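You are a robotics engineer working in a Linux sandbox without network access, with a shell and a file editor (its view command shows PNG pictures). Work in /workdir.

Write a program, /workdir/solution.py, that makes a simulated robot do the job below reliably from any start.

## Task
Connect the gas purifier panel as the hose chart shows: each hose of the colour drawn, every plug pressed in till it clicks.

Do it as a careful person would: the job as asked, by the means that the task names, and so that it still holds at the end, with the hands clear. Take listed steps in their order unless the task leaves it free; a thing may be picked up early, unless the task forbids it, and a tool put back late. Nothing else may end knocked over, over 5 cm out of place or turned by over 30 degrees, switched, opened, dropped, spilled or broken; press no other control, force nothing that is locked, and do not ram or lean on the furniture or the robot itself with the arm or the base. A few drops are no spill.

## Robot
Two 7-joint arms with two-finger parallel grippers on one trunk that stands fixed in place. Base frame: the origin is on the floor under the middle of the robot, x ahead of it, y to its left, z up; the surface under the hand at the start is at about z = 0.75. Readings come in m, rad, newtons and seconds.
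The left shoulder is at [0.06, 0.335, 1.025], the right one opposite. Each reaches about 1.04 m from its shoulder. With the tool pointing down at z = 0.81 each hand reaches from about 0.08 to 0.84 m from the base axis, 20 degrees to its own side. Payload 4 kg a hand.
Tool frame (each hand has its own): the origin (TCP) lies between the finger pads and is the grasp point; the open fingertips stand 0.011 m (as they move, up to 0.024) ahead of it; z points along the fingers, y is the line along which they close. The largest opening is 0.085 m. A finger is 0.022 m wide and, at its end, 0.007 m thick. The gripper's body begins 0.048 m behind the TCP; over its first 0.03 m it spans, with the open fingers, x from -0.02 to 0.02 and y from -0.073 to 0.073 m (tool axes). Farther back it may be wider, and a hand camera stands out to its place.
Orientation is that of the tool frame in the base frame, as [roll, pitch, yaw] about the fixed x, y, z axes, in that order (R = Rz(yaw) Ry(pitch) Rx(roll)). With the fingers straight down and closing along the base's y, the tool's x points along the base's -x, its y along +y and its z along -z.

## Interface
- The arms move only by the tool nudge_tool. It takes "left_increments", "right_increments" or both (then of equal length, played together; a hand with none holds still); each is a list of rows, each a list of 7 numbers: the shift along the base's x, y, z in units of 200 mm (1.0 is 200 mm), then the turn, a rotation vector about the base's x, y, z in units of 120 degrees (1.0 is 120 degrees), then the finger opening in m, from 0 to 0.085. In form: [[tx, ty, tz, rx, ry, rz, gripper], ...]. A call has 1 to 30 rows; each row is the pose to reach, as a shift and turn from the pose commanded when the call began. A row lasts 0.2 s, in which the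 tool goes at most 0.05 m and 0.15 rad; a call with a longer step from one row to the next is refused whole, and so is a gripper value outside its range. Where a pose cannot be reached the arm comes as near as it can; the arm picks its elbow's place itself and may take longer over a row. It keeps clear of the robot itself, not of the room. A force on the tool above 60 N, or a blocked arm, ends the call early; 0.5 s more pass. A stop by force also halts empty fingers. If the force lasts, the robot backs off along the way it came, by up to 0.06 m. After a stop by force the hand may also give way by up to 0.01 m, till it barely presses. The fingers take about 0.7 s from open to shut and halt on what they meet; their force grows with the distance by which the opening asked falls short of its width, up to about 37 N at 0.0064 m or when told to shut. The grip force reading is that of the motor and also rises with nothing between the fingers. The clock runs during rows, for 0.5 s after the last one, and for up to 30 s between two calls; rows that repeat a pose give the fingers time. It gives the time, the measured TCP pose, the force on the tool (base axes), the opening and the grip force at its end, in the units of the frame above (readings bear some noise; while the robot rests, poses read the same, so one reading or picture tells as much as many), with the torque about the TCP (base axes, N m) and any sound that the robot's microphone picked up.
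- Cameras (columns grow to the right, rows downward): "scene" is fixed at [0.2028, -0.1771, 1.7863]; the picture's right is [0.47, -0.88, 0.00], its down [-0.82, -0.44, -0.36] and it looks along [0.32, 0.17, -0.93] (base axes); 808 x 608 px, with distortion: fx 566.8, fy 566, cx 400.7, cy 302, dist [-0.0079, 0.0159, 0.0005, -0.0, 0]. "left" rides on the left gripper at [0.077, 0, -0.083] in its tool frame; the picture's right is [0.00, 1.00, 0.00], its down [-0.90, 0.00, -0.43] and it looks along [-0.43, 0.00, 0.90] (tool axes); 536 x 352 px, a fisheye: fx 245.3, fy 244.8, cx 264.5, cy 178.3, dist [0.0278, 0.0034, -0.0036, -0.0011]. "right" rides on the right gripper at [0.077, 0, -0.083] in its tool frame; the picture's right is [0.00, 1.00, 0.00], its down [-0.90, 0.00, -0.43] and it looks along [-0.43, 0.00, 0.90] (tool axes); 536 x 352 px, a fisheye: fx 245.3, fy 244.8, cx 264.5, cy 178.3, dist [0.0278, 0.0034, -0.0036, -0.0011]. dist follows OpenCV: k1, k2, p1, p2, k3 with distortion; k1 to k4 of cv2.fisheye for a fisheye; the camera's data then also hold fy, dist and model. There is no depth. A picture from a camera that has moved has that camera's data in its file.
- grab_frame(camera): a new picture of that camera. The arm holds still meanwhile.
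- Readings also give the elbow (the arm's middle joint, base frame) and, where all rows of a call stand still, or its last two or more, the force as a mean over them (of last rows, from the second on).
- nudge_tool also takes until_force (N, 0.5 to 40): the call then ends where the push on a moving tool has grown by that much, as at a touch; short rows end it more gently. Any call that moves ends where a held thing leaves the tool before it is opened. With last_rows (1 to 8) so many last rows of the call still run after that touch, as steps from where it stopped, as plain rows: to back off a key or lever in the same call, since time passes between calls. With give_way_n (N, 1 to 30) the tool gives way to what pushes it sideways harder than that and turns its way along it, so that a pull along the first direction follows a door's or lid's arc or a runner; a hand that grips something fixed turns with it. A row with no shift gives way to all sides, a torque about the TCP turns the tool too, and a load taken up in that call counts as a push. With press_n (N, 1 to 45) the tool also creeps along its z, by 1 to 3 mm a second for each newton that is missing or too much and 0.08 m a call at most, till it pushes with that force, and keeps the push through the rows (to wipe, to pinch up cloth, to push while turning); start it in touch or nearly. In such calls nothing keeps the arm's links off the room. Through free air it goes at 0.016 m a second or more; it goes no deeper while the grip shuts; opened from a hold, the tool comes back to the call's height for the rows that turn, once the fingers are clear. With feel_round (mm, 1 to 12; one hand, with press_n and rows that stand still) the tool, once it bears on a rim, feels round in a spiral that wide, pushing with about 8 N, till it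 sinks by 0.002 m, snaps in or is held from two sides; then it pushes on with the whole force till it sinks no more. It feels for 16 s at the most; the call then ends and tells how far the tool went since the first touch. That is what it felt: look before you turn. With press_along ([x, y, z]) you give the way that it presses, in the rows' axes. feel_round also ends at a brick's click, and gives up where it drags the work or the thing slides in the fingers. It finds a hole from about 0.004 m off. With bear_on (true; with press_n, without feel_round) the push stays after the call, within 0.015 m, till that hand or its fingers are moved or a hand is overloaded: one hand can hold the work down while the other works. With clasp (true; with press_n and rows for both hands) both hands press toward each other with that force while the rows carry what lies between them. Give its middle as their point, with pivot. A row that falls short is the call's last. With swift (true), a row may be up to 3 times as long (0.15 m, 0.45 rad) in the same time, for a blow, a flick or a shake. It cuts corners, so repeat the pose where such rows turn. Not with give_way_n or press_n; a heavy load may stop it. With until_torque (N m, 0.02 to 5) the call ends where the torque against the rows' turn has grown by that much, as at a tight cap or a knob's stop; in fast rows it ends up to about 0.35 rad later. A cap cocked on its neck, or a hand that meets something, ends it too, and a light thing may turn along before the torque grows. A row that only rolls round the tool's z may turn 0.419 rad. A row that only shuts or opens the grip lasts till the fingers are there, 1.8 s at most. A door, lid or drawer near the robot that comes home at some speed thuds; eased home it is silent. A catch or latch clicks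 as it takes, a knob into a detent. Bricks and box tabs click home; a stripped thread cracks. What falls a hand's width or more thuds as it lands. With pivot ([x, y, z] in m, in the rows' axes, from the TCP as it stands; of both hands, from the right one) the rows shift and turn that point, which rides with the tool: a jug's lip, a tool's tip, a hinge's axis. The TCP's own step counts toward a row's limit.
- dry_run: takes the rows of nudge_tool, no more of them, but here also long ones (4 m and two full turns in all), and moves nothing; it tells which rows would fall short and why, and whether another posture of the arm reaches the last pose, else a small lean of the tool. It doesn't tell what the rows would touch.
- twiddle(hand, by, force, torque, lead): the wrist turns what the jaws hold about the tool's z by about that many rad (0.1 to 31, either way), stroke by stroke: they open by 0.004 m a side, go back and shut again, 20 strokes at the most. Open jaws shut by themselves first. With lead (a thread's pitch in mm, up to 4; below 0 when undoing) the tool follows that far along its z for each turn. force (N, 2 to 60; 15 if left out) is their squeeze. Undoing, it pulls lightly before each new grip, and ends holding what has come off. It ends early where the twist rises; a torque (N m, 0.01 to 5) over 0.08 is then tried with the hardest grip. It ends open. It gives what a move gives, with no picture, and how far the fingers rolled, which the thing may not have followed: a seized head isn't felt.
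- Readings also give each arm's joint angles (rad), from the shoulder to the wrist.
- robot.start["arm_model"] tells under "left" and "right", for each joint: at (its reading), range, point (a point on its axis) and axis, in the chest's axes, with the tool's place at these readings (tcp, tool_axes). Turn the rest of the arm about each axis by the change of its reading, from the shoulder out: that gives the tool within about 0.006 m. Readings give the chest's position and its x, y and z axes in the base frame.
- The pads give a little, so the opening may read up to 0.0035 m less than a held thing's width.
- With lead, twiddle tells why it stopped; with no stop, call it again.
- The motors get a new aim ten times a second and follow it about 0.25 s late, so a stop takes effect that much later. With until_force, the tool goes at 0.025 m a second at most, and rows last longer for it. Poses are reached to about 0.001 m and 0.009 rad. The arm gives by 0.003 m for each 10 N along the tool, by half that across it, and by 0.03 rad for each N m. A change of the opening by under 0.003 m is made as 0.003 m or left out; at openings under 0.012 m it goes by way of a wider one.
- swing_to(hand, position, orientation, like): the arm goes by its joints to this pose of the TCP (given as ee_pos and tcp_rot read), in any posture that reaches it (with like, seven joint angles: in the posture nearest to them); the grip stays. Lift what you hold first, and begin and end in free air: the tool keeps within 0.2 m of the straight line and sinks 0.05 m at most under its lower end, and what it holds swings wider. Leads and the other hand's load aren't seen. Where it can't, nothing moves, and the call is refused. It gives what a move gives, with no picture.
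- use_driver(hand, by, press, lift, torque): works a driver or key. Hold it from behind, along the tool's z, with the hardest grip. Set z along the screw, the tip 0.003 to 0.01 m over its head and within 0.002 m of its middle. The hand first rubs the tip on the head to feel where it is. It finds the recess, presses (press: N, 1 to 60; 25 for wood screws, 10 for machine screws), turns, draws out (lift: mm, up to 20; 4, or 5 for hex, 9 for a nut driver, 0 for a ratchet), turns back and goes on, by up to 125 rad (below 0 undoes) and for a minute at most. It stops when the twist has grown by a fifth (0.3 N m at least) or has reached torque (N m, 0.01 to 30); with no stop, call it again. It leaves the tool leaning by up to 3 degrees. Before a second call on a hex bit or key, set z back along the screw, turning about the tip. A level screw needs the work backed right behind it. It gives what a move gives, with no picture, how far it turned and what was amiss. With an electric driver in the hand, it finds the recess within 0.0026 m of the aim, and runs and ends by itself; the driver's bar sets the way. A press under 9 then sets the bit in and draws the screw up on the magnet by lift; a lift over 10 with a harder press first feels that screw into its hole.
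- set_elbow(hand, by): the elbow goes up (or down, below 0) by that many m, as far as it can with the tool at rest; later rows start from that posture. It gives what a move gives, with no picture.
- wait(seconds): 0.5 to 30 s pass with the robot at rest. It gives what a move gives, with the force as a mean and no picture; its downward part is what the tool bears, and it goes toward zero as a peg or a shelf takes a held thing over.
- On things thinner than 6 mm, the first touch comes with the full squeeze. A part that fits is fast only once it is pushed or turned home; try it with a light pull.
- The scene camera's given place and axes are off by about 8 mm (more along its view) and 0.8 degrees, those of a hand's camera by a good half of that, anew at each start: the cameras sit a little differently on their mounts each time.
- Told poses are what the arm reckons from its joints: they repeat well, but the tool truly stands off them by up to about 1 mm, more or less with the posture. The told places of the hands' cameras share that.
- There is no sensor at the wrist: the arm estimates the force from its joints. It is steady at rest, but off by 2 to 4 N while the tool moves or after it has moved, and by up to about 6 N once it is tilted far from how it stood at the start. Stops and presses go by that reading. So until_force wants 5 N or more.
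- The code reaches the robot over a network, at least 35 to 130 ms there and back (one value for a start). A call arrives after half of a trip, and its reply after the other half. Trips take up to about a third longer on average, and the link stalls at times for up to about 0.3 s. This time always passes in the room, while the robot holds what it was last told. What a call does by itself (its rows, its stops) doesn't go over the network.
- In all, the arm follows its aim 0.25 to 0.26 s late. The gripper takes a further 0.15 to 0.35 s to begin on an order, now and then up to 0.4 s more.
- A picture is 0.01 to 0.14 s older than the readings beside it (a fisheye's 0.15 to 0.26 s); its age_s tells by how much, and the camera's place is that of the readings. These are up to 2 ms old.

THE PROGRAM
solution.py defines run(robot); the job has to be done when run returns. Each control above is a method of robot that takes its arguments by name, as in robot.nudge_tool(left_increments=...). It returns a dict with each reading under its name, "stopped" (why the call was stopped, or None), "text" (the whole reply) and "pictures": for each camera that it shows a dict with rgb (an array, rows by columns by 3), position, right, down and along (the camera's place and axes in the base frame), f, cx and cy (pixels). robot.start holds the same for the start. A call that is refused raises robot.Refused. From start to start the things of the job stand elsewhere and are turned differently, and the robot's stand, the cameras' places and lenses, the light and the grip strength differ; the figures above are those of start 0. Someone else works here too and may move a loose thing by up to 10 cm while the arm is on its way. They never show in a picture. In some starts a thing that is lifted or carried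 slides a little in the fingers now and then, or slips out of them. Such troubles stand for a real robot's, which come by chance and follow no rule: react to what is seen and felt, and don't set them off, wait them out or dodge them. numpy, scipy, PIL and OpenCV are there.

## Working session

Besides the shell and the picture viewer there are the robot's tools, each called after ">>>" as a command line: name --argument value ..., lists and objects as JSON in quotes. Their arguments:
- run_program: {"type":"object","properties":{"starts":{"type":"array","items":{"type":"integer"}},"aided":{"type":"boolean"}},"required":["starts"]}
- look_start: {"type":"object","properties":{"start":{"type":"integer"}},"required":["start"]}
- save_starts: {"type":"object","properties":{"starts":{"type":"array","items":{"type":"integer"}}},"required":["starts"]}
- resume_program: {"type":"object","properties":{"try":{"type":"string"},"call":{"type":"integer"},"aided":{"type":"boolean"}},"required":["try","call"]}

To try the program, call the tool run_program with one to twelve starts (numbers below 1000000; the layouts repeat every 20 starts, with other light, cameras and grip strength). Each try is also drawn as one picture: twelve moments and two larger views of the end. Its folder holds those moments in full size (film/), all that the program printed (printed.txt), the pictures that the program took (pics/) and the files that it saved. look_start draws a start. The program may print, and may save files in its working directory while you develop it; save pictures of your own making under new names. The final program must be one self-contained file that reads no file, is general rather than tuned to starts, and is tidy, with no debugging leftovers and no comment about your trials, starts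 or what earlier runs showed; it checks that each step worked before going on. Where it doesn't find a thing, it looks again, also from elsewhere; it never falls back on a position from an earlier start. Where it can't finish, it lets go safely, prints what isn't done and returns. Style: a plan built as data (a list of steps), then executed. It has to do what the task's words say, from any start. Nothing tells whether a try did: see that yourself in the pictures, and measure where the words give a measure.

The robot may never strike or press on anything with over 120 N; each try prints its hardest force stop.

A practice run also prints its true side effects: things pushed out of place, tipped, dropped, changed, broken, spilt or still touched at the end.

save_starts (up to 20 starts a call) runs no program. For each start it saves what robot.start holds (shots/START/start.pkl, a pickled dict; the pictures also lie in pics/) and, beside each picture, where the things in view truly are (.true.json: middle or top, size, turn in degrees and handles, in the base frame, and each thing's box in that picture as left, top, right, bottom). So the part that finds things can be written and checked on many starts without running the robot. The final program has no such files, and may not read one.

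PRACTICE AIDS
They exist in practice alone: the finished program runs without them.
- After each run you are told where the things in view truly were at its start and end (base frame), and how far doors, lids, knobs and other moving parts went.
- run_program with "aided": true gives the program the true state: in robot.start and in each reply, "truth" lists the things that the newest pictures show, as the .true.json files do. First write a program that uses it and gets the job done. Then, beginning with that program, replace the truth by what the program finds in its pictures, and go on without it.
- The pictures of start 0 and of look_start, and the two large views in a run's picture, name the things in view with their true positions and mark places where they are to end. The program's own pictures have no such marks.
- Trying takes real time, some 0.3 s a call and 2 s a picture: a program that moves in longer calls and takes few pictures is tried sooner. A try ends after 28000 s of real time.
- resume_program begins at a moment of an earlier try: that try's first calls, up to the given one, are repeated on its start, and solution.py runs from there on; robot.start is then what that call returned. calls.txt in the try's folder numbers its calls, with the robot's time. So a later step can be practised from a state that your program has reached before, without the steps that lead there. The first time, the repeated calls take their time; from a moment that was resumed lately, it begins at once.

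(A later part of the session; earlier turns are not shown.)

View /workdir/v/a.png

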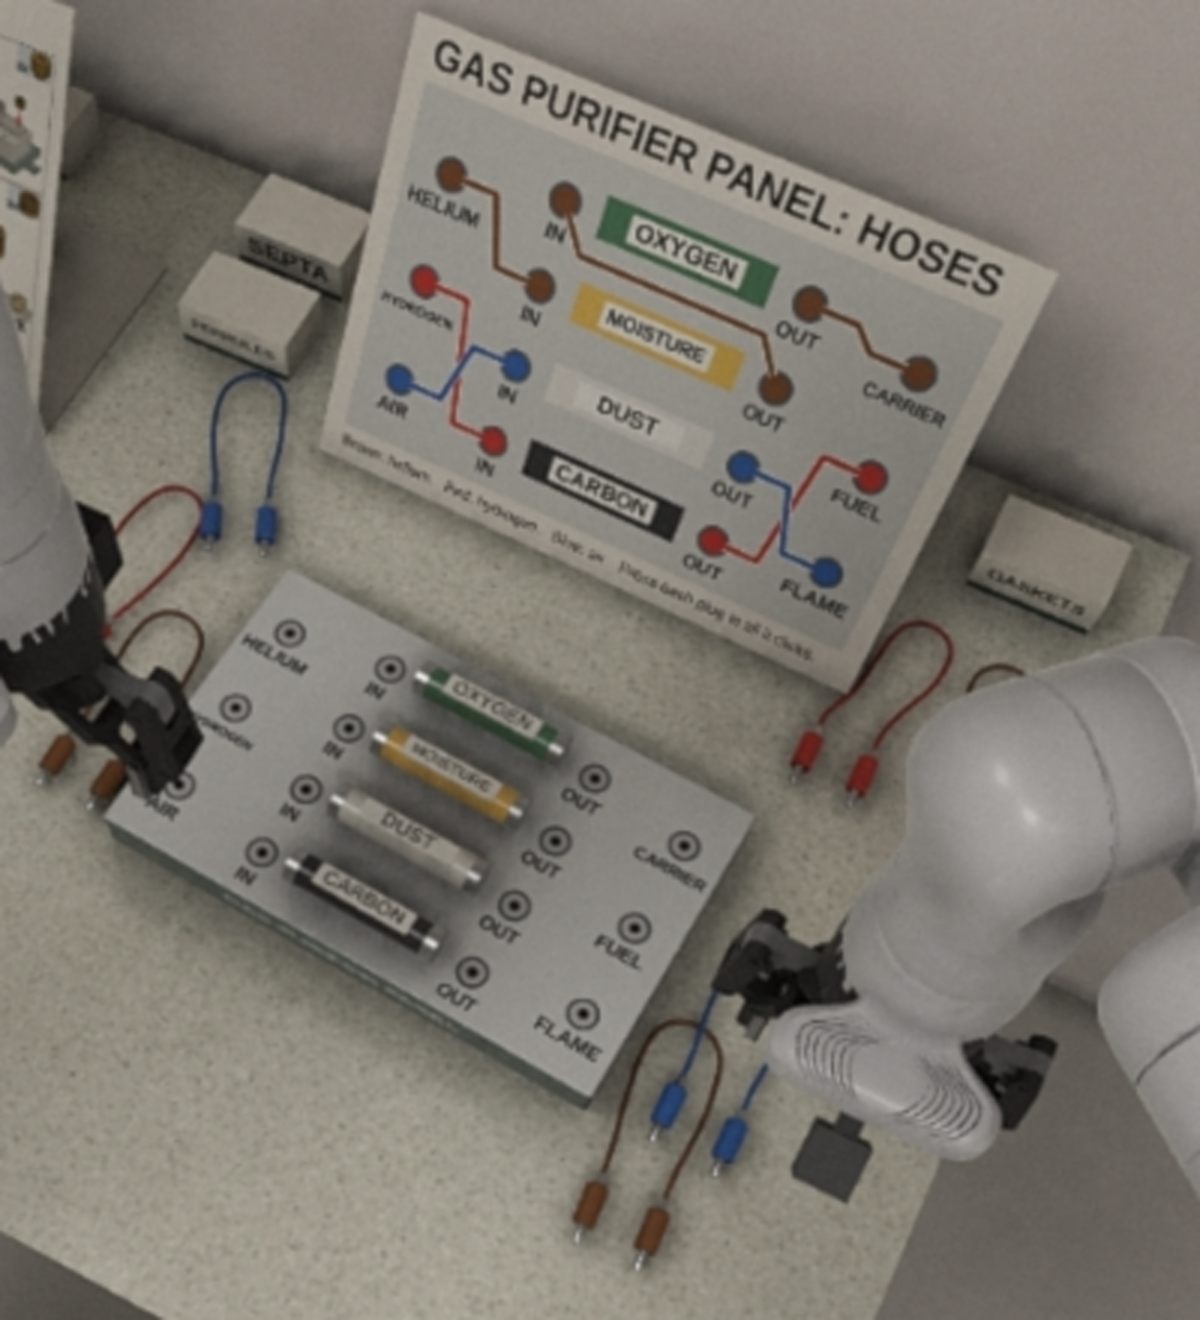

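View /workdir/v/g0.png

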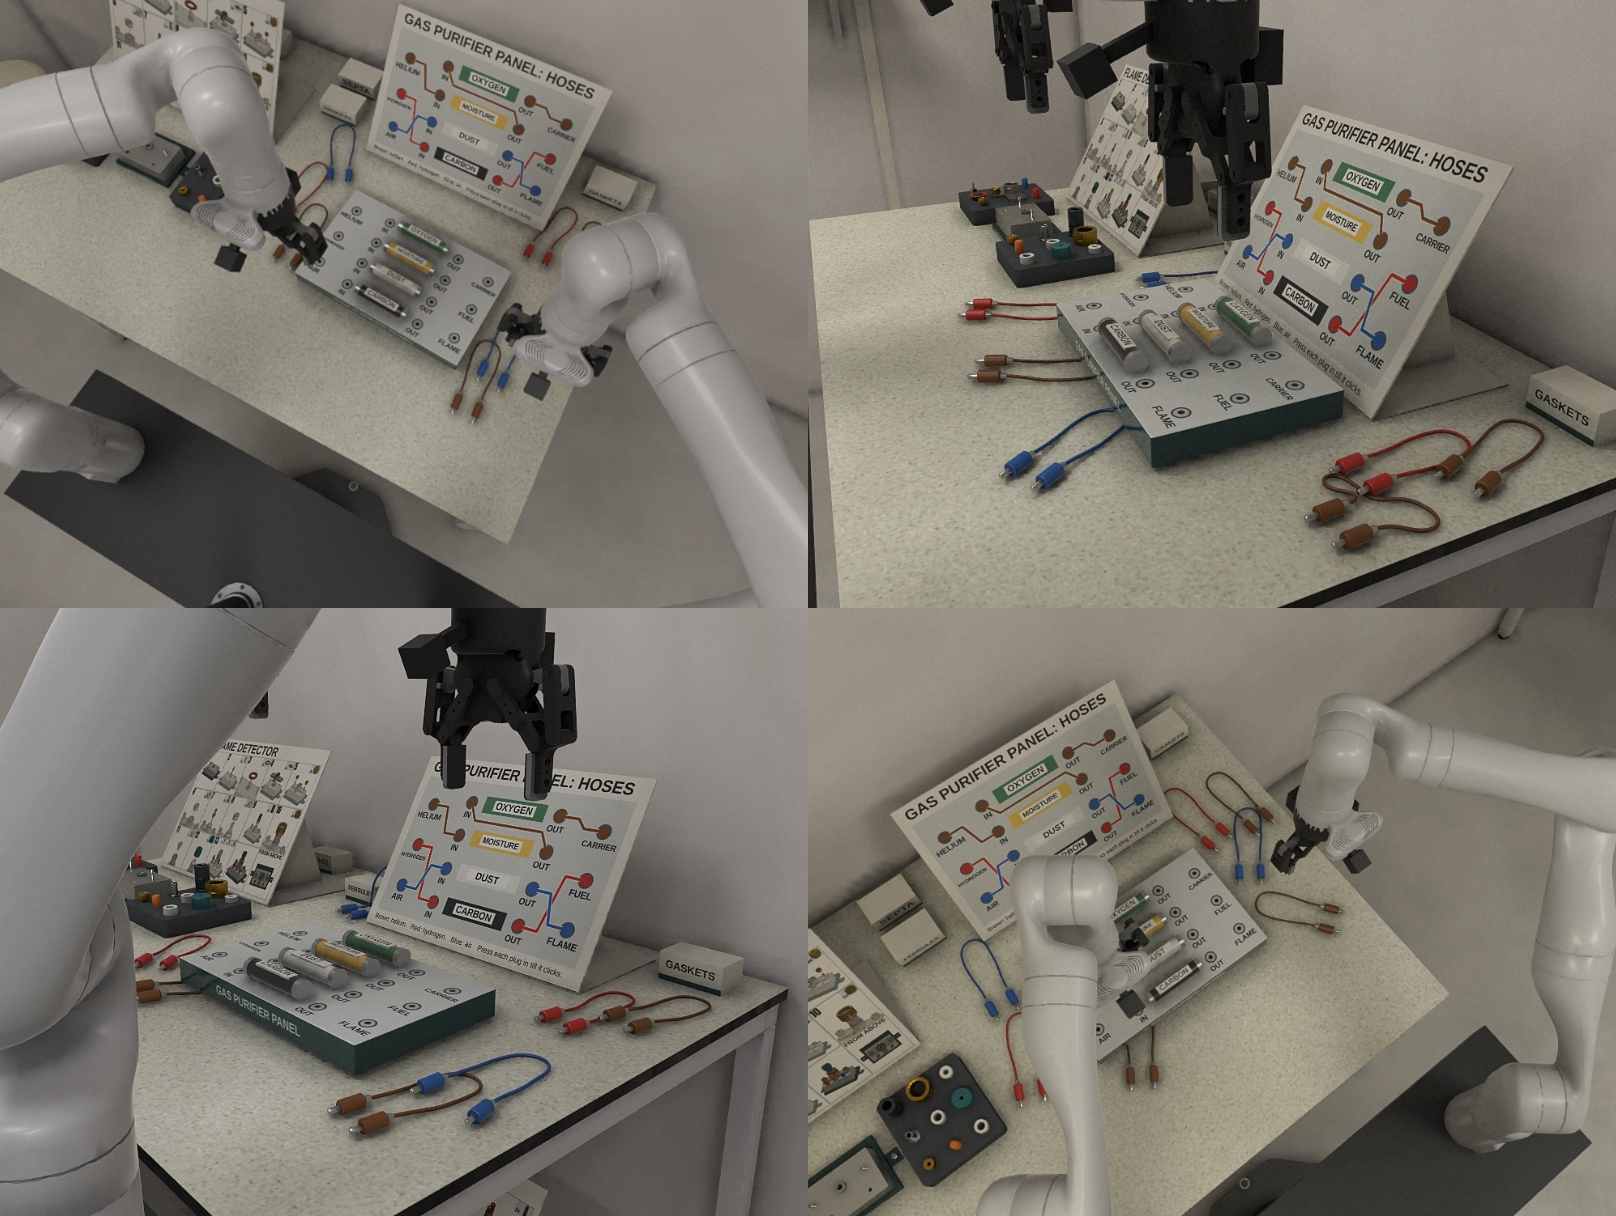

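View /workdir/v/g4.png

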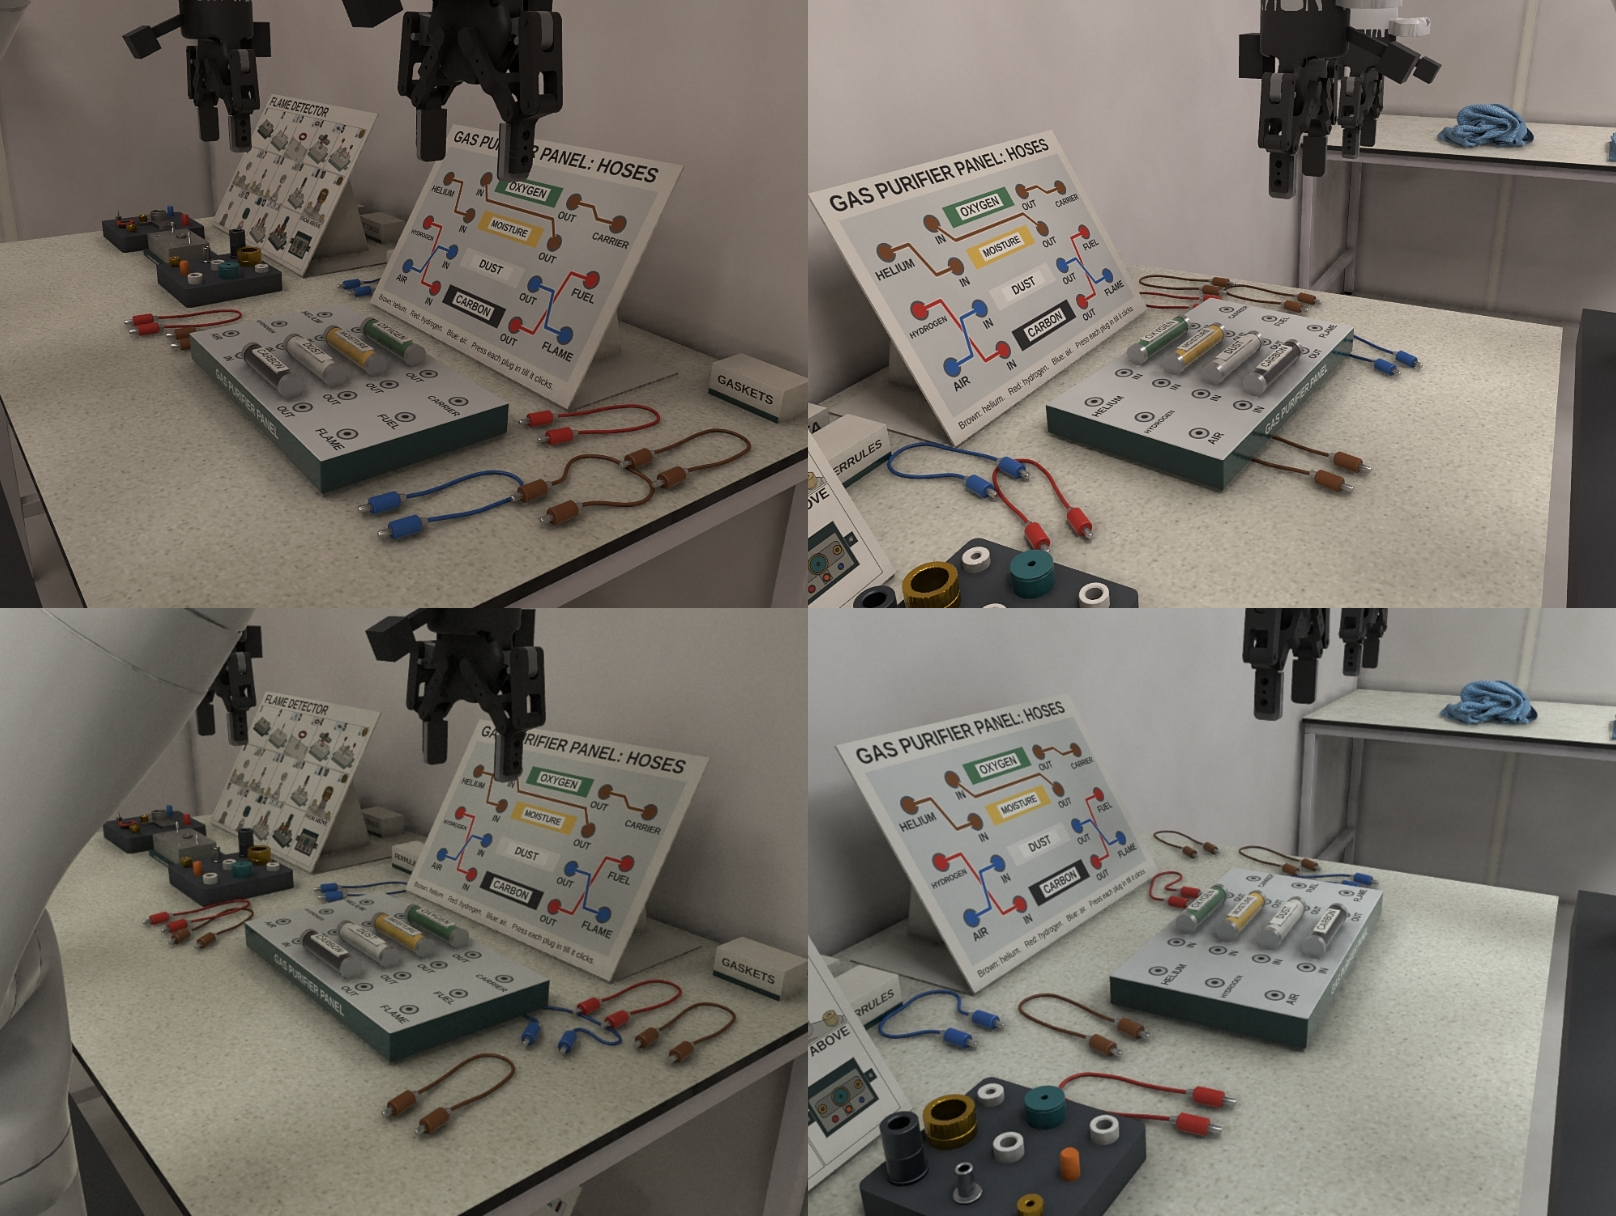

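View /workdir/v/g8.png

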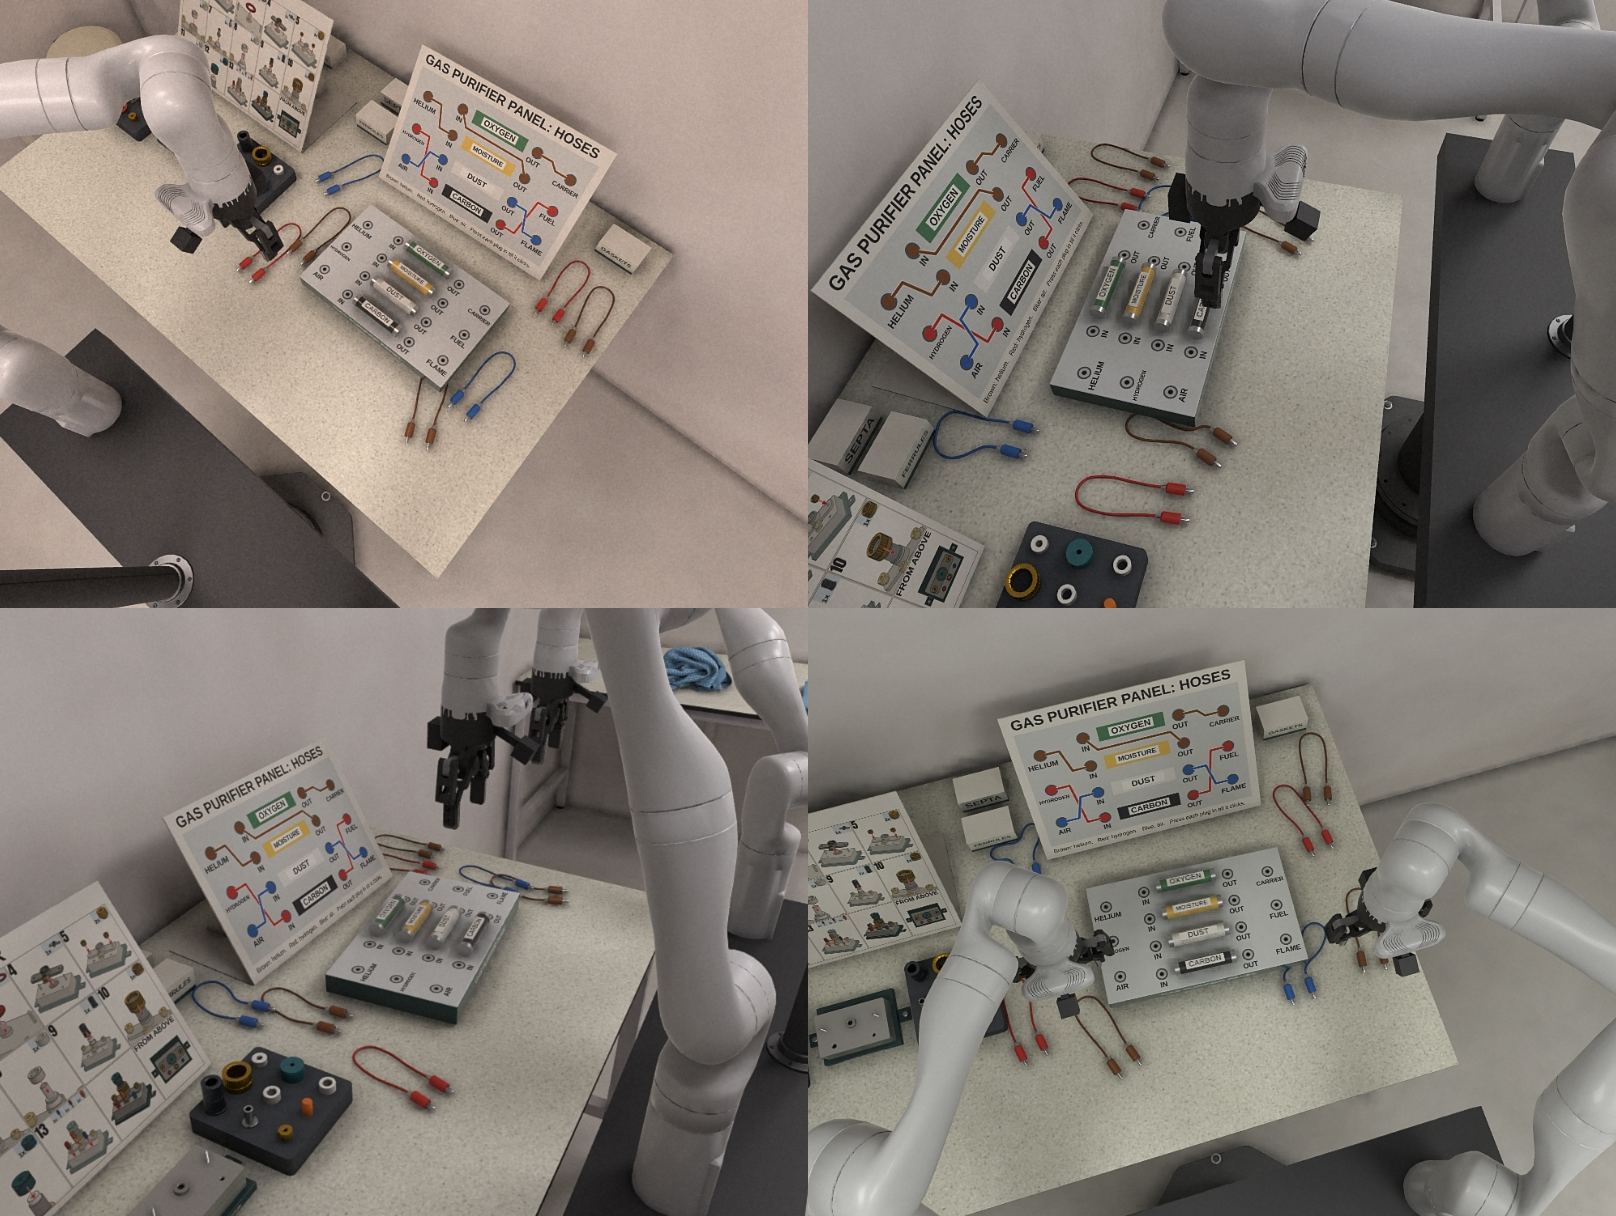

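View /workdir/v/g12.png

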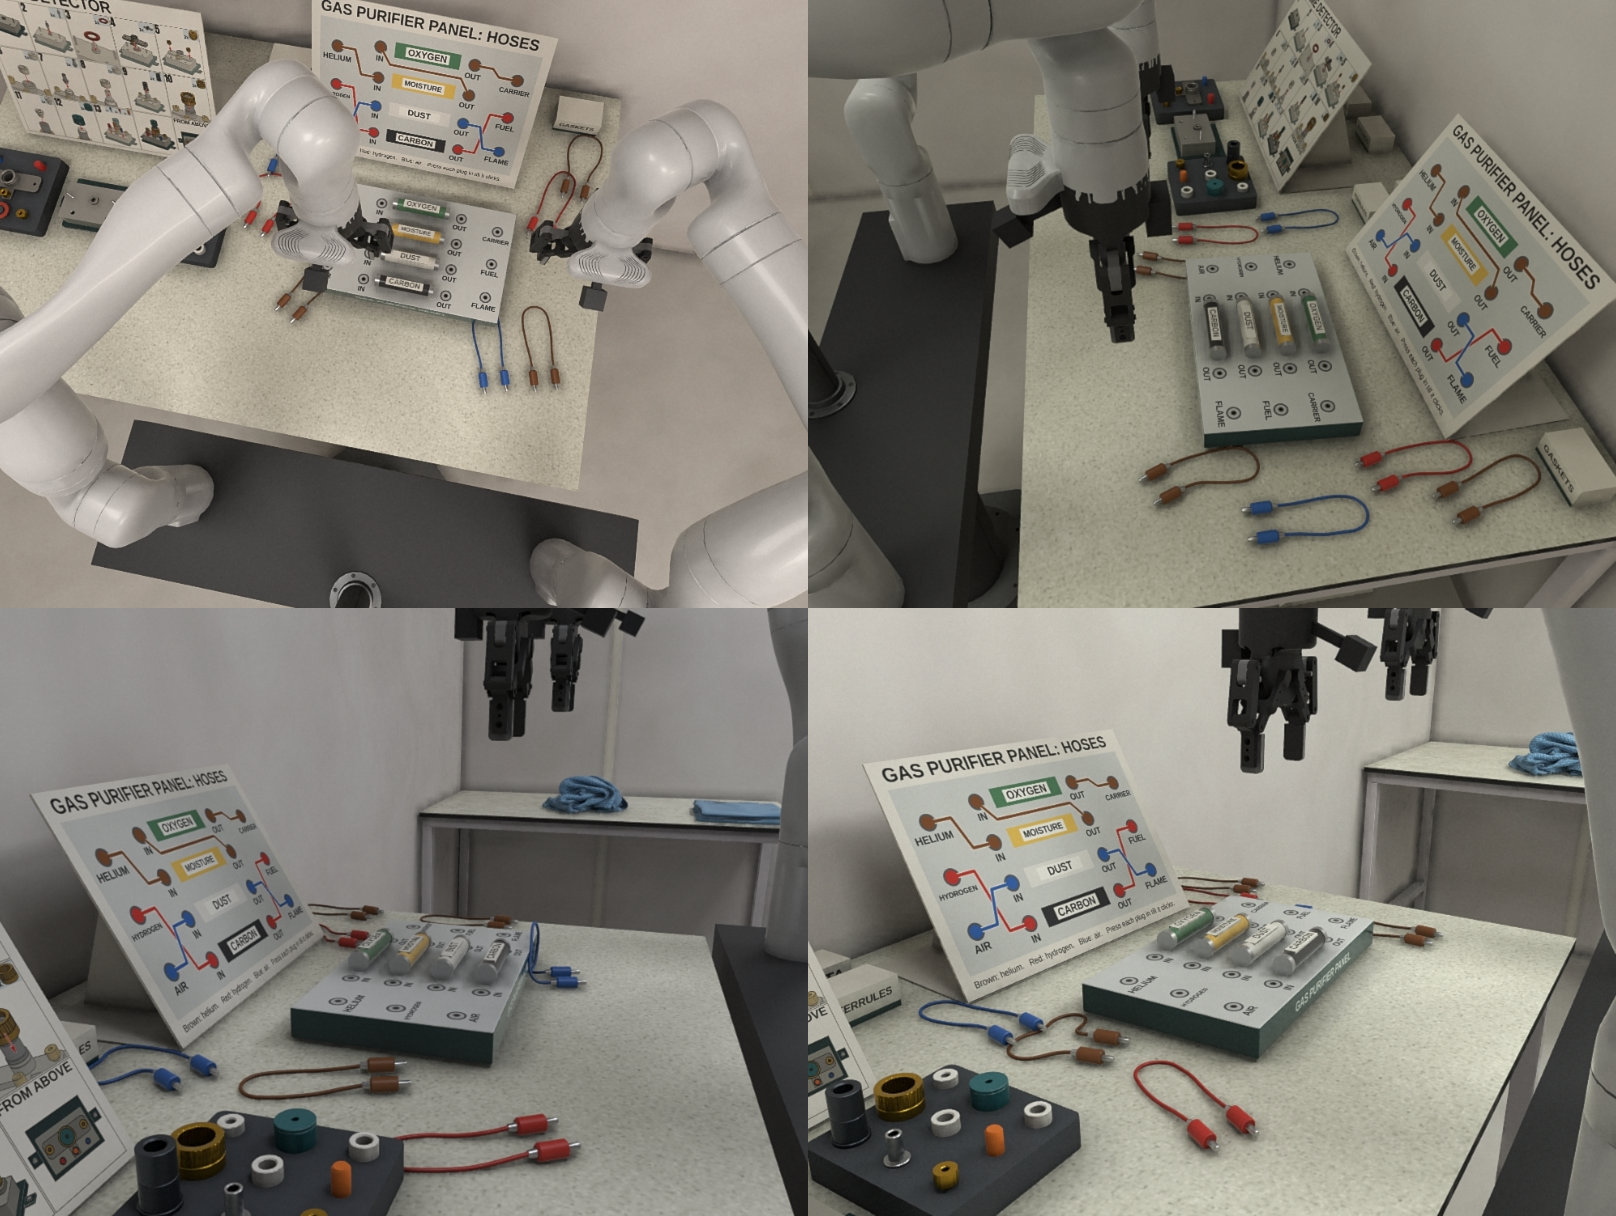

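View /workdir/v/g16.png

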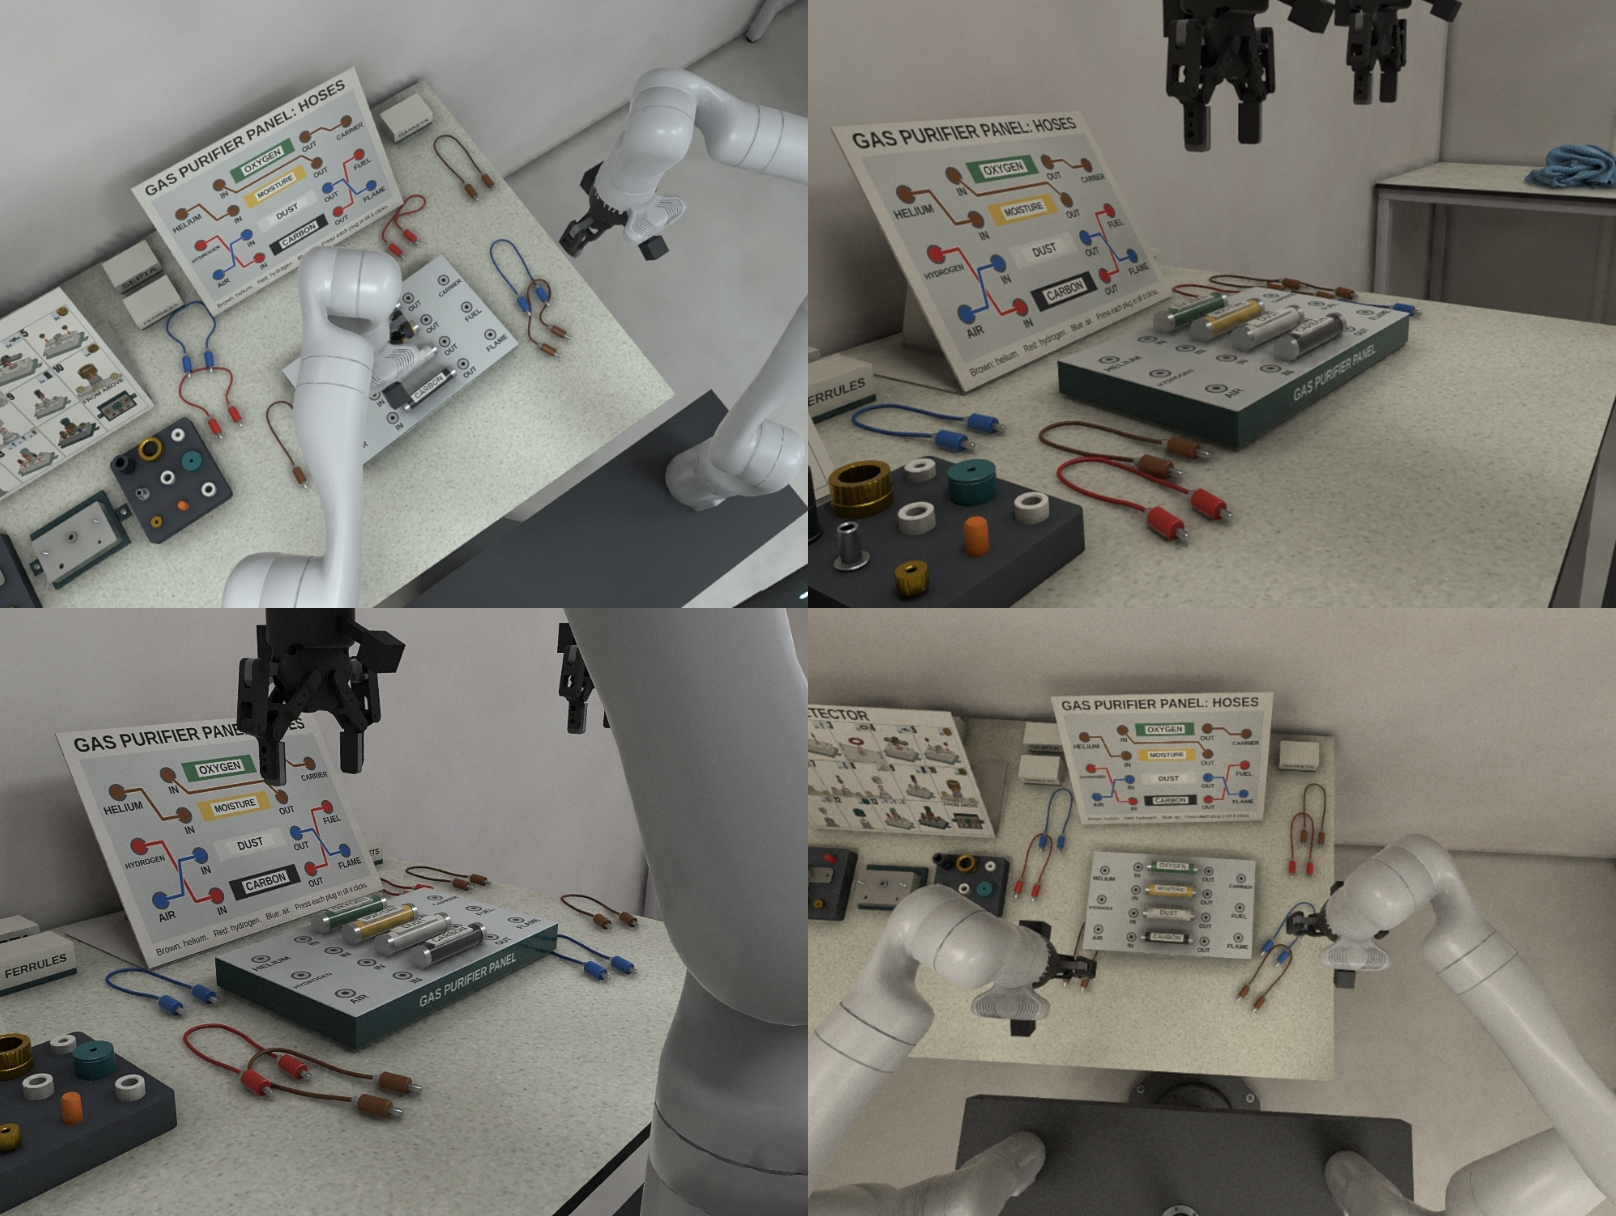

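```bash
cd /workdir; cat > tab.py <<'E'
import json,pickle
names=set()
for s in range(20):
    P={}
    for c in ['scene','left','right']:
        for t in json.load(open(f'shots/{s}/pics/000_{c}.true.json'))['things']:
            names.add(t['name'])
            if 'plug' in t['name']:
                P[tuple(t['centre'])]=t
    d=pickle.load(open(f'shots/{s}/start.pkl','rb'))
    print(s,len(P),d['left_ee_pos'],d['right_ee_pos'],d['chest position'], d['pictures']['left']['f'], d['pictures']['left']['rgb'].shape)
    print('   ',' | '.join(f"{t['name'][:2]} {t['centre'][0]:.3f},{t['centre'][1]:.3f},{t['centre'][2]:.3f} {t['yaw']:.0f}/{t['tilt']}" for t in sorted(P.values(),key=lambda t:-t['centre'][1])))
print(names)
E
python3 tab.py
```

```text
0 10 [0.4363, 0.1446, 1.0692] [0.4825, -0.2504, 1.0068] [-0.0001, 0.0001, 1.0247] 245.3 (352, 536, 3)
    re 0.623,0.347,0.757 -102/90 | re 0.614,0.308,0.757 -103/90 | br 0.526,0.280,0.757 -90/90 | br 0.526,0.240,0.757 -90/90 | re 0.762,-0.167,0.757 -89/90 | br 0.416,-0.170,0.757 -86/90 | re 0.763,-0.207,0.757 -89/90 | br 0.419,-0.210,0.757 -87/90 | br 0.754,-0.275,0.757 -78/90 | br 0.762,-0.314,0.757 -79/90
1 10 [0.4462, 0.1119, 1.0792] [0.4816, -0.252, 1.0482] [0.0, 0.0001, 1.0249] 245.3 (352, 536, 3)
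    re 0.406,0.339,0.757 -114/90 | re 0.390,0.303,0.757 -115/90 | br 0.384,0.151,0.757 -113/90 | br 0.368,0.114,0.757 -113/90 | re 0.647,-0.226,0.757 -84/90 | re 0.651,-0.265,0.757 -84/90 | br 0.730,-0.274,0.757 -71/90 | br 0.588,-0.277,0.757 -88/90 | br 0.744,-0.311,0.757 -70/90 | br 0.589,-0.316,0.757 -88/90
2 10 [0.4484, 0.0997, 1.1118] [0.4592, -0.291, 1.0629] [-0.0001, -0.0, 1.0247] 245.3 (352, 536, 3)
    re 0.391,0.300,0.757 -56/90 | re 0.413,0.266,0.757 -56/90 | br 0.347,0.208,0.758 -102/91 | br 0.338,0.169,0.758 -104/91 | re 0.670,-0.204,0.757 -98/90 | br 0.363,-0.208,0.757 -98/90 | re 0.664,-0.244,0.757 -99/90 | br 0.358,-0.248,0.757 -98/90 | br 0.729,-0.254,0.757 -100/90 | br 0.722,-0.293,0.757 -101/90
3 10 [0.5419, 0.038, 1.0786] [0.5311, -0.333, 1.0119] [0.0, -0.0001, 1.0249] 245.3 (352, 536, 3)
    re 0.558,0.244,0.757 -113/90 | re 0.543,0.207,0.757 -114/90 | br 0.466,0.081,0.758 -122/93 | br 0.445,0.047,0.757 -122/90 | re 0.730,-0.291,0.757 -81/90 | re 0.736,-0.331,0.757 -82/90 | br 0.464,-0.356,0.757 -54/90 | br 0.707,-0.376,0.758 -86/89 | br 0.488,-0.389,0.757 -54/90 | br 0.709,-0.416,0.757 -87/90
4 10 [0.4425, 0.1245, 1.0411] [0.463, -0.285, 1.0765] [0.0002, -0.0, 1.0247] 245.3 (352, 536, 3)
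    re 0.392,0.358,0.757 -96/90 | re 0.388,0.319,0.757 -96/90 | br 0.426,0.278,0.757 -99/90 | br 0.419,0.238,0.757 -100/90 | re 0.667,-0.165,0.757 -103/90 | re 0.659,-0.204,0.757 -103/90 | br 0.566,-0.265,0.757 -91/90 | br 0.693,-0.280,0.757 -90/90 | br 0.564,-0.305,0.757 -92/90 | br 0.693,-0.320,0.757 -90/90
5 10 [0.4417, 0.1276, 1.05] [0.4802, -0.2547, 1.0094] [0.0001, -0.0001, 1.0247] 245.3 (352, 536, 3)
    re 0.598,0.349,0.757 -124/90 | re 0.576,0.315,0.757 -124/90 | br 0.386,0.162,0.757 -101/90 | br 0.378,0.123,0.757 -102/90 | re 0.685,-0.188,0.757 -88/90 | re 0.686,-0.228,0.757 -88/90 | br 0.563,-0.253,0.757 -102/90 | br 0.705,-0.267,0.757 -89/90 | br 0.554,-0.293,0.757 -103/90 | br 0.706,-0.307,0.757 -89/90
6 10 [0.4355, 0.1476, 1.0482] [0.4776, -0.2583, 1.0707] [0.0001, -0.0001, 1.0249] 245.3 (352, 536, 3)
    re 0.390,0.323,0.757 -85/90 | re 0.400,0.278,0.758 -81/89 | br 0.390,0.238,0.757 -59/90 | br 0.412,0.204,0.757 -58/90 | re 0.688,-0.237,0.757 -88/90 | br 0.402,-0.263,0.757 -79/90 | re 0.690,-0.277,0.757 -88/90 | br 0.409,-0.303,0.757 -79/90 | br 0.684,-0.322,0.757 -82/90 | br 0.689,-0.362,0.757 -83/90
7 10 [0.4393, 0.1364, 1.0895] [0.4762, -0.2626, 1.0772] [-0.0001, 0.0001, 1.0247] 245.3 (352, 536, 3)
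    re 0.448,0.299,0.757 -85/90 | re 0.451,0.259,0.757 -85/90 | br 0.580,0.228,0.757 -104/90 | br 0.571,0.190,0.757 -104/90 | re 0.673,-0.127,0.757 -90/90 | re 0.673,-0.167,0.757 -90/90 | br 0.573,-0.315,0.757 -119/90 | br 0.750,-0.322,0.757 -125/90 | br 0.553,-0.350,0.757 -119/90 | br 0.727,-0.355,0.757 -125/90
8 10 [0.4236, 0.1794, 1.0774] [0.2959, -0.5865, 1.0674] [-0.0001, -0.0001, 1.0249] 245.3 (352, 536, 3)
    re 0.453,0.326,0.757 -94/90 | re 0.451,0.286,0.757 -94/90 | br 0.549,0.274,0.757 -91/90 | br 0.548,0.234,0.757 -92/90 | br 0.402,-0.157,0.757 -67/90 | br 0.418,-0.194,0.757 -67/90 | re 0.764,-0.200,0.757 -87/90 | re 0.766,-0.240,0.757 -88/90 | br 0.744,-0.282,0.757 -82/90 | br 0.750,-0.322,0.757 -83/90
9 10 [0.4896, 0.2363, 1.0558] [0.5072, -0.1958, 1.0222] [0.0, 0.0, 1.0249] 245.3 (352, 536, 3)
    re 0.503,0.438,0.757 -84/90 | re 0.507,0.398,0.757 -85/90 | br 0.477,0.345,0.757 -112/90 | br 0.462,0.308,0.757 -112/90 | br 0.426,-0.065,0.757 -114/90 | re 0.728,-0.089,0.757 -97/90 | br 0.410,-0.101,0.757 -114/90 | re 0.723,-0.129,0.757 -97/90 | br 0.720,-0.179,0.757 -104/90 | br 0.710,-0.218,0.757 -104/90
10 10 [0.4479, 0.107, 1.0711] [0.4597, -0.2901, 1.0231] [0.0002, -0.0001, 1.0249] 245.3 (352, 536, 3)
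    re 0.385,0.358,0.757 -104/90 | re 0.376,0.319,0.757 -104/90 | br 0.577,0.290,0.757 -85/90 | br 0.580,0.250,0.757 -86/90 | re 0.663,-0.198,0.757 -92/90 | br 0.390,-0.225,0.757 -72/90 | re 0.661,-0.238,0.757 -92/90 | br 0.403,-0.263,0.757 -72/90 | br 0.690,-0.277,0.757 -94/90 | br 0.687,-0.316,0.757 -95/90
11 10 [0.5261, 0.136, 1.0212] [0.4501, -0.305, 1.0397] [-0.0, -0.0, 1.0248] 245.3 (352, 536, 3)
    re 0.471,0.277,0.757 -77/90 | re 0.480,0.238,0.757 -78/90 | br 0.403,0.127,0.757 -70/90 | br 0.416,0.089,0.757 -71/90 | re 0.701,-0.328,0.757 -83/90 | br 0.462,-0.349,0.757 -98/90 | br 0.802,-0.359,0.757 -104/90 | re 0.706,-0.368,0.757 -84/90 | br 0.457,-0.389,0.757 -99/90 | br 0.792,-0.398,0.757 -104/90
12 10 [0.4489, 0.101, 1.0923] [0.4949, -0.2252, 1.0652] [0.0001, 0.0, 1.0248] 245.3 (352, 536, 3)
    re 0.583,0.347,0.757 -107/90 | re 0.571,0.309,0.757 -107/90 | br 0.429,0.242,0.757 -118/90 | br 0.411,0.207,0.758 -118/92 | re 0.673,-0.202,0.757 -106/90 | re 0.662,-0.241,0.757 -106/90 | br 0.372,-0.245,0.757 -75/90 | br 0.764,-0.256,0.757 -98/90 | br 0.382,-0.284,0.757 -75/90 | br 0.759,-0.295,0.757 -98/90
13 10 [0.4442, 0.1185, 1.0365] [0.398, -0.2315, 1.0981] [-0.0001, -0.0001, 1.0248] 245.3 (352, 536, 3)
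    re 0.529,0.297,0.757 -97/90 | re 0.523,0.258,0.757 -98/90 | br 0.455,0.223,0.757 -112/90 | br 0.440,0.186,0.757 -112/90 | br 0.416,-0.220,0.757 -68/90 | re 0.707,-0.248,0.757 -76/90 | br 0.431,-0.257,0.757 -68/90 | re 0.717,-0.286,0.757 -76/90 | br 0.791,-0.308,0.757 -74/90 | br 0.802,-0.347,0.757 -74/90
14 10 [0.4455, 0.1129, 1.0817] [0.4179, -0.1919, 1.1054] [-0.0, -0.0001, 1.0248] 245.3 (352, 536, 3)
    re 0.362,0.335,0.757 -58/90 | re 0.383,0.301,0.757 -58/90 | br 0.524,0.270,0.757 -68/90 | br 0.539,0.233,0.757 -68/90 | re 0.708,-0.133,0.757 -96/90 | re 0.703,-0.172,0.757 -97/90 | br 0.742,-0.278,0.757 -101/90 | br 0.509,-0.283,0.757 -96/90 | br 0.734,-0.318,0.757 -101/90 | br 0.505,-0.323,0.757 -96/90
15 10 [0.4485, 0.1004, 1.0439] [0.4148, -0.1975, 1.0919] [-0.0001, 0.0, 1.0248] 245.3 (352, 536, 3)
    re 0.386,0.335,0.757 -116/90 | re 0.369,0.299,0.757 -116/90 | br 0.551,0.280,0.757 -76/90 | br 0.561,0.241,0.757 -76/90 | re 0.658,-0.190,0.757 -93/90 | br 0.375,-0.202,0.757 -94/90 | re 0.656,-0.238,0.757 -89/90 | br 0.372,-0.242,0.757 -94/90 | br 0.688,-0.273,0.757 -80/90 | br 0.695,-0.313,0.757 -80/90
16 10 [0.4552, 0.0667, 1.0823] [0.4342, -0.3275, 1.0761] [-0.0001, -0.0001, 1.0247] 245.3 (352, 536, 3)
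    re 0.589,0.311,0.757 -91/90 | re 0.589,0.271,0.757 -91/90 | br 0.435,0.231,0.757 -94/90 | br 0.432,0.191,0.757 -94/90 | re 0.696,-0.139,0.757 -77/90 | re 0.705,-0.178,0.757 -77/90 | br 0.378,-0.261,0.757 -64/90 | br 0.396,-0.297,0.757 -64/90 | br 0.719,-0.329,0.757 -90/90 | br 0.719,-0.369,0.757 -91/90
17 10 [0.5112, 0.1844, 1.0106] [0.5095, -0.1898, 1.039] [0.0, -0.0001, 1.0247] 245.3 (352, 536, 3)
    re 0.434,0.399,0.757 -108/90 | re 0.421,0.361,0.757 -109/90 | br 0.488,0.331,0.757 -91/90 | br 0.488,0.291,0.757 -91/90 | re 0.676,-0.141,0.757 -99/90 | re 0.670,-0.181,0.757 -99/90 | br 0.579,-0.216,0.758 -113/90 | br 0.659,-0.223,0.757 -98/90 | br 0.564,-0.253,0.757 -113/90 | br 0.654,-0.263,0.758 -98/89
18 10 [0.5042, 0.204, 1.016] [0.4789, -0.2574, 1.0253] [0.0002, -0.0, 1.0248] 245.3 (352, 536, 3)
    re 0.465,0.316,0.757 -95/90 | re 0.462,0.276,0.757 -95/90 | br 0.363,0.272,0.757 -73/90 | br 0.375,0.233,0.757 -73/90 | re 0.712,-0.178,0.757 -76/90 | re 0.722,-0.217,0.757 -77/90 | br 0.450,-0.272,0.757 -124/90 | br 0.698,-0.278,0.757 -95/90 | br 0.427,-0.305,0.757 -124/90 | br 0.694,-0.318,0.757 -96/90
19 10 [0.4098, 0.2089, 1.0813] [0.4977, -0.2178, 1.0464] [-0.0001, 0.0002, 1.0249] 245.3 (352, 536, 3)
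    re 0.615,0.411,0.757 -99/90 | re 0.610,0.371,0.757 -99/90 | br 0.424,0.277,0.757 -102/90 | br 0.416,0.238,0.757 -102/90 | br 0.412,-0.104,0.757 -124/90 | br 0.390,-0.137,0.757 -124/90 | re 0.698,-0.203,0.757 -91/90 | br 0.773,-0.228,0.758 -93/88 | re 0.697,-0.243,0.757 -91/90 | br 0.771,-0.268,0.757 -94/90
{'brown gas hose', 'brown hose plug', 'red hose plug', 'red gas hose', 'blue gas hose'}
```

>>> look_start --start 1

```text
t: 0.0
left_ee_pos: [0.4462, 0.1119, 1.0792]
left_tcp_rot: [-3.141, 0.0, -3.14]
left_contact_force: [0.0, 0.0, 0.0]
left_moment: [0.0, 0.0, 0.0]
left_width: 0.0853
left_finger_force: 0.2
left_joint angles: [0.223, 0.351, -0.428, 1.356, 0.143, 1.466, 2.499]
left_elbow: [0.1999, 0.304, 1.4209]
right_ee_pos: [0.4816, -0.252, 1.0482]
right_tcp_rot: [3.14, 0.002, 3.141]
right_contact_force: [0.0, 0.0, 0.0]
right_moment: [0.0, 0.0, 0.0]
right_width: 0.0853
right_finger_force: 0.2
right_joint angles: [-0.569, 0.585, -1.279, 1.477, 0.559, 1.489, 2.436]
right_elbow: [0.2459, -0.461, 1.379]
chest position: [0.0, 0.0001, 1.0249]
chest axes: [[1.0, 0.0004, 0.0], [-0.0004, 1.0, 0.0], [0.0, 0.0, 1.0]]
pictures: runs/002_start1/pics/000_scene.png, runs/002_start1/pics/000_right.png, runs/002_start1/pics/000_left.png
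```

```bash
cd /workdir; cat > lib.py <<'E'
import time, pickle, os
import numpy as np, cv2
from scipy.spatial.transform import Rotation as Rot

def unit(v):
    v=np.asarray(v,float); return v/np.linalg.norm(v)
def frame(z,x):
    z=unit(z); x=np.asarray(x,float); x=unit(x-z*(x@z)); return np.column_stack([x,np.cross(z,x),z])
DOWN=frame([0,0,-1],[-1,0,0])
def rotv(v): return Rot.from_rotvec(v).as_matrix()

class Dev:
    def __init__(s,robot):
        s.r=robot; s.last=robot.start; s.n=0
        s.cmd={h:s.pose(h) for h in ('left','right')}
        s.grip={h:min(0.085,robot.start[h+'_width']) for h in ('left','right')}
    def pose(s,h):
        return np.array(s.last[h+'_ee_pos'],float),Rot.from_euler('xyz',s.last[h+'_tcp_rot']).as_matrix()
    def rows(s,h,p,R,g,n):
        p0,R0=s.cmd[h]
        w=Rot.from_matrix(R@R0.T).as_rotvec()
        return [list((p-p0)*k/n/0.2)+list(w*k/n/np.radians(120))+[g] for k in range(1,n+1)]
    def go(s,step=0.04,hold=0,**kw):
        tg={h:kw.pop(h) for h in ('left','right') if h in kw}
        n=1
        for h in tg:
            t=list(tg[h])+[None]*3
            p=s.cmd[h][0] if t[0] is None else np.array(t[0],float); R=s.cmd[h][1] if t[1] is None else t[1]; g=s.grip[h] if t[2] is None else t[2]
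            tg[h]=(p,R,g)
            n=max(n,int(np.ceil(np.linalg.norm(p-s.cmd[h][0])/step)),int(np.ceil(Rot.from_matrix(R@s.cmd[h][1].T).magnitude()/0.14)))
        args={}
        for h,(p,R,g) in tg.items():
            r=s.rows(h,p,R,g,n); args[h+'_increments']=r+[r[-1]]*hold
        t0=time.time()
        s.last=s.r.nudge_tool(**args,**kw)
        for h,(p,R,g) in tg.items():
            s.grip[h]=g
            s.cmd[h]=(p,R) if not (s.last['stopped'] or kw) else s.pose(h)
            pp,RR=s.pose(h)
            print(f"{h} t={s.last['t']} real={time.time()-t0:.1f} err={np.round((pp-p)*1000,1)} rot={np.round(np.degrees(Rot.from_matrix(RR@R.T).as_rotvec()),1)} F={s.last[h+'_contact_force']} w={s.last[h+'_width']} gf={s.last[h+'_finger_force']} stop={s.last['stopped']} pics={list(s.last.get('pictures',{}))}")
        return s.last
    def pic(s,cam,name=None):
        t0=time.time()
        r=s.r.grab_frame(camera=cam)
        p=dict(r['pictures'][cam]); p['state']={k:v for k,v in s.last.items() if k not in('pictures',)}
        p['truth']=r.get('truth')
        name=name or f'{s.n:02d}_{cam}'; s.n+=1
        pickle.dump(p,open(name+'.pkl','wb'))
        print('pic',name,round(time.time()-t0,1),list(r.keys()) if s.n==1 else '')
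        return p
E
cat > exp.py <<'E'
def run(robot):
    print(os.getcwd(), os.path.exists('/workdir/lib.py'), [a for a in dir(robot) if not a.startswith('_')])
    d=Dev(robot)
    r=d.go(left=([0.45,0.40,1.05],DOWN),right=([0.60,0.02,0.93],DOWN))
    print(r['text']); print(list(r.keys()))
    d.pic('right'); d.pic('scene')
    T=rotv([0,np.radians(25),0])@DOWN
    d.go(right=([0.55,0.02,0.90],T)); d.pic('right')
    d.go(right=([0.58,-0.06,0.83],T)); d.pic('right')
    d.go(right=([0.58,0.12,0.84],T)); d.pic('right')
    d.go(right=([0.50,-0.19,0.86],DOWN)); d.pic('right')
    d.go(right=([0.42,-0.21,0.79],DOWN,0.04)); d.pic('right')
    d.go(right=([0.419,-0.21,0.772],DOWN,0.04)); d.pic('right');d.pic('scene')
E
cat lib.py exp.py > solution.py
```

```text
(no output)
```

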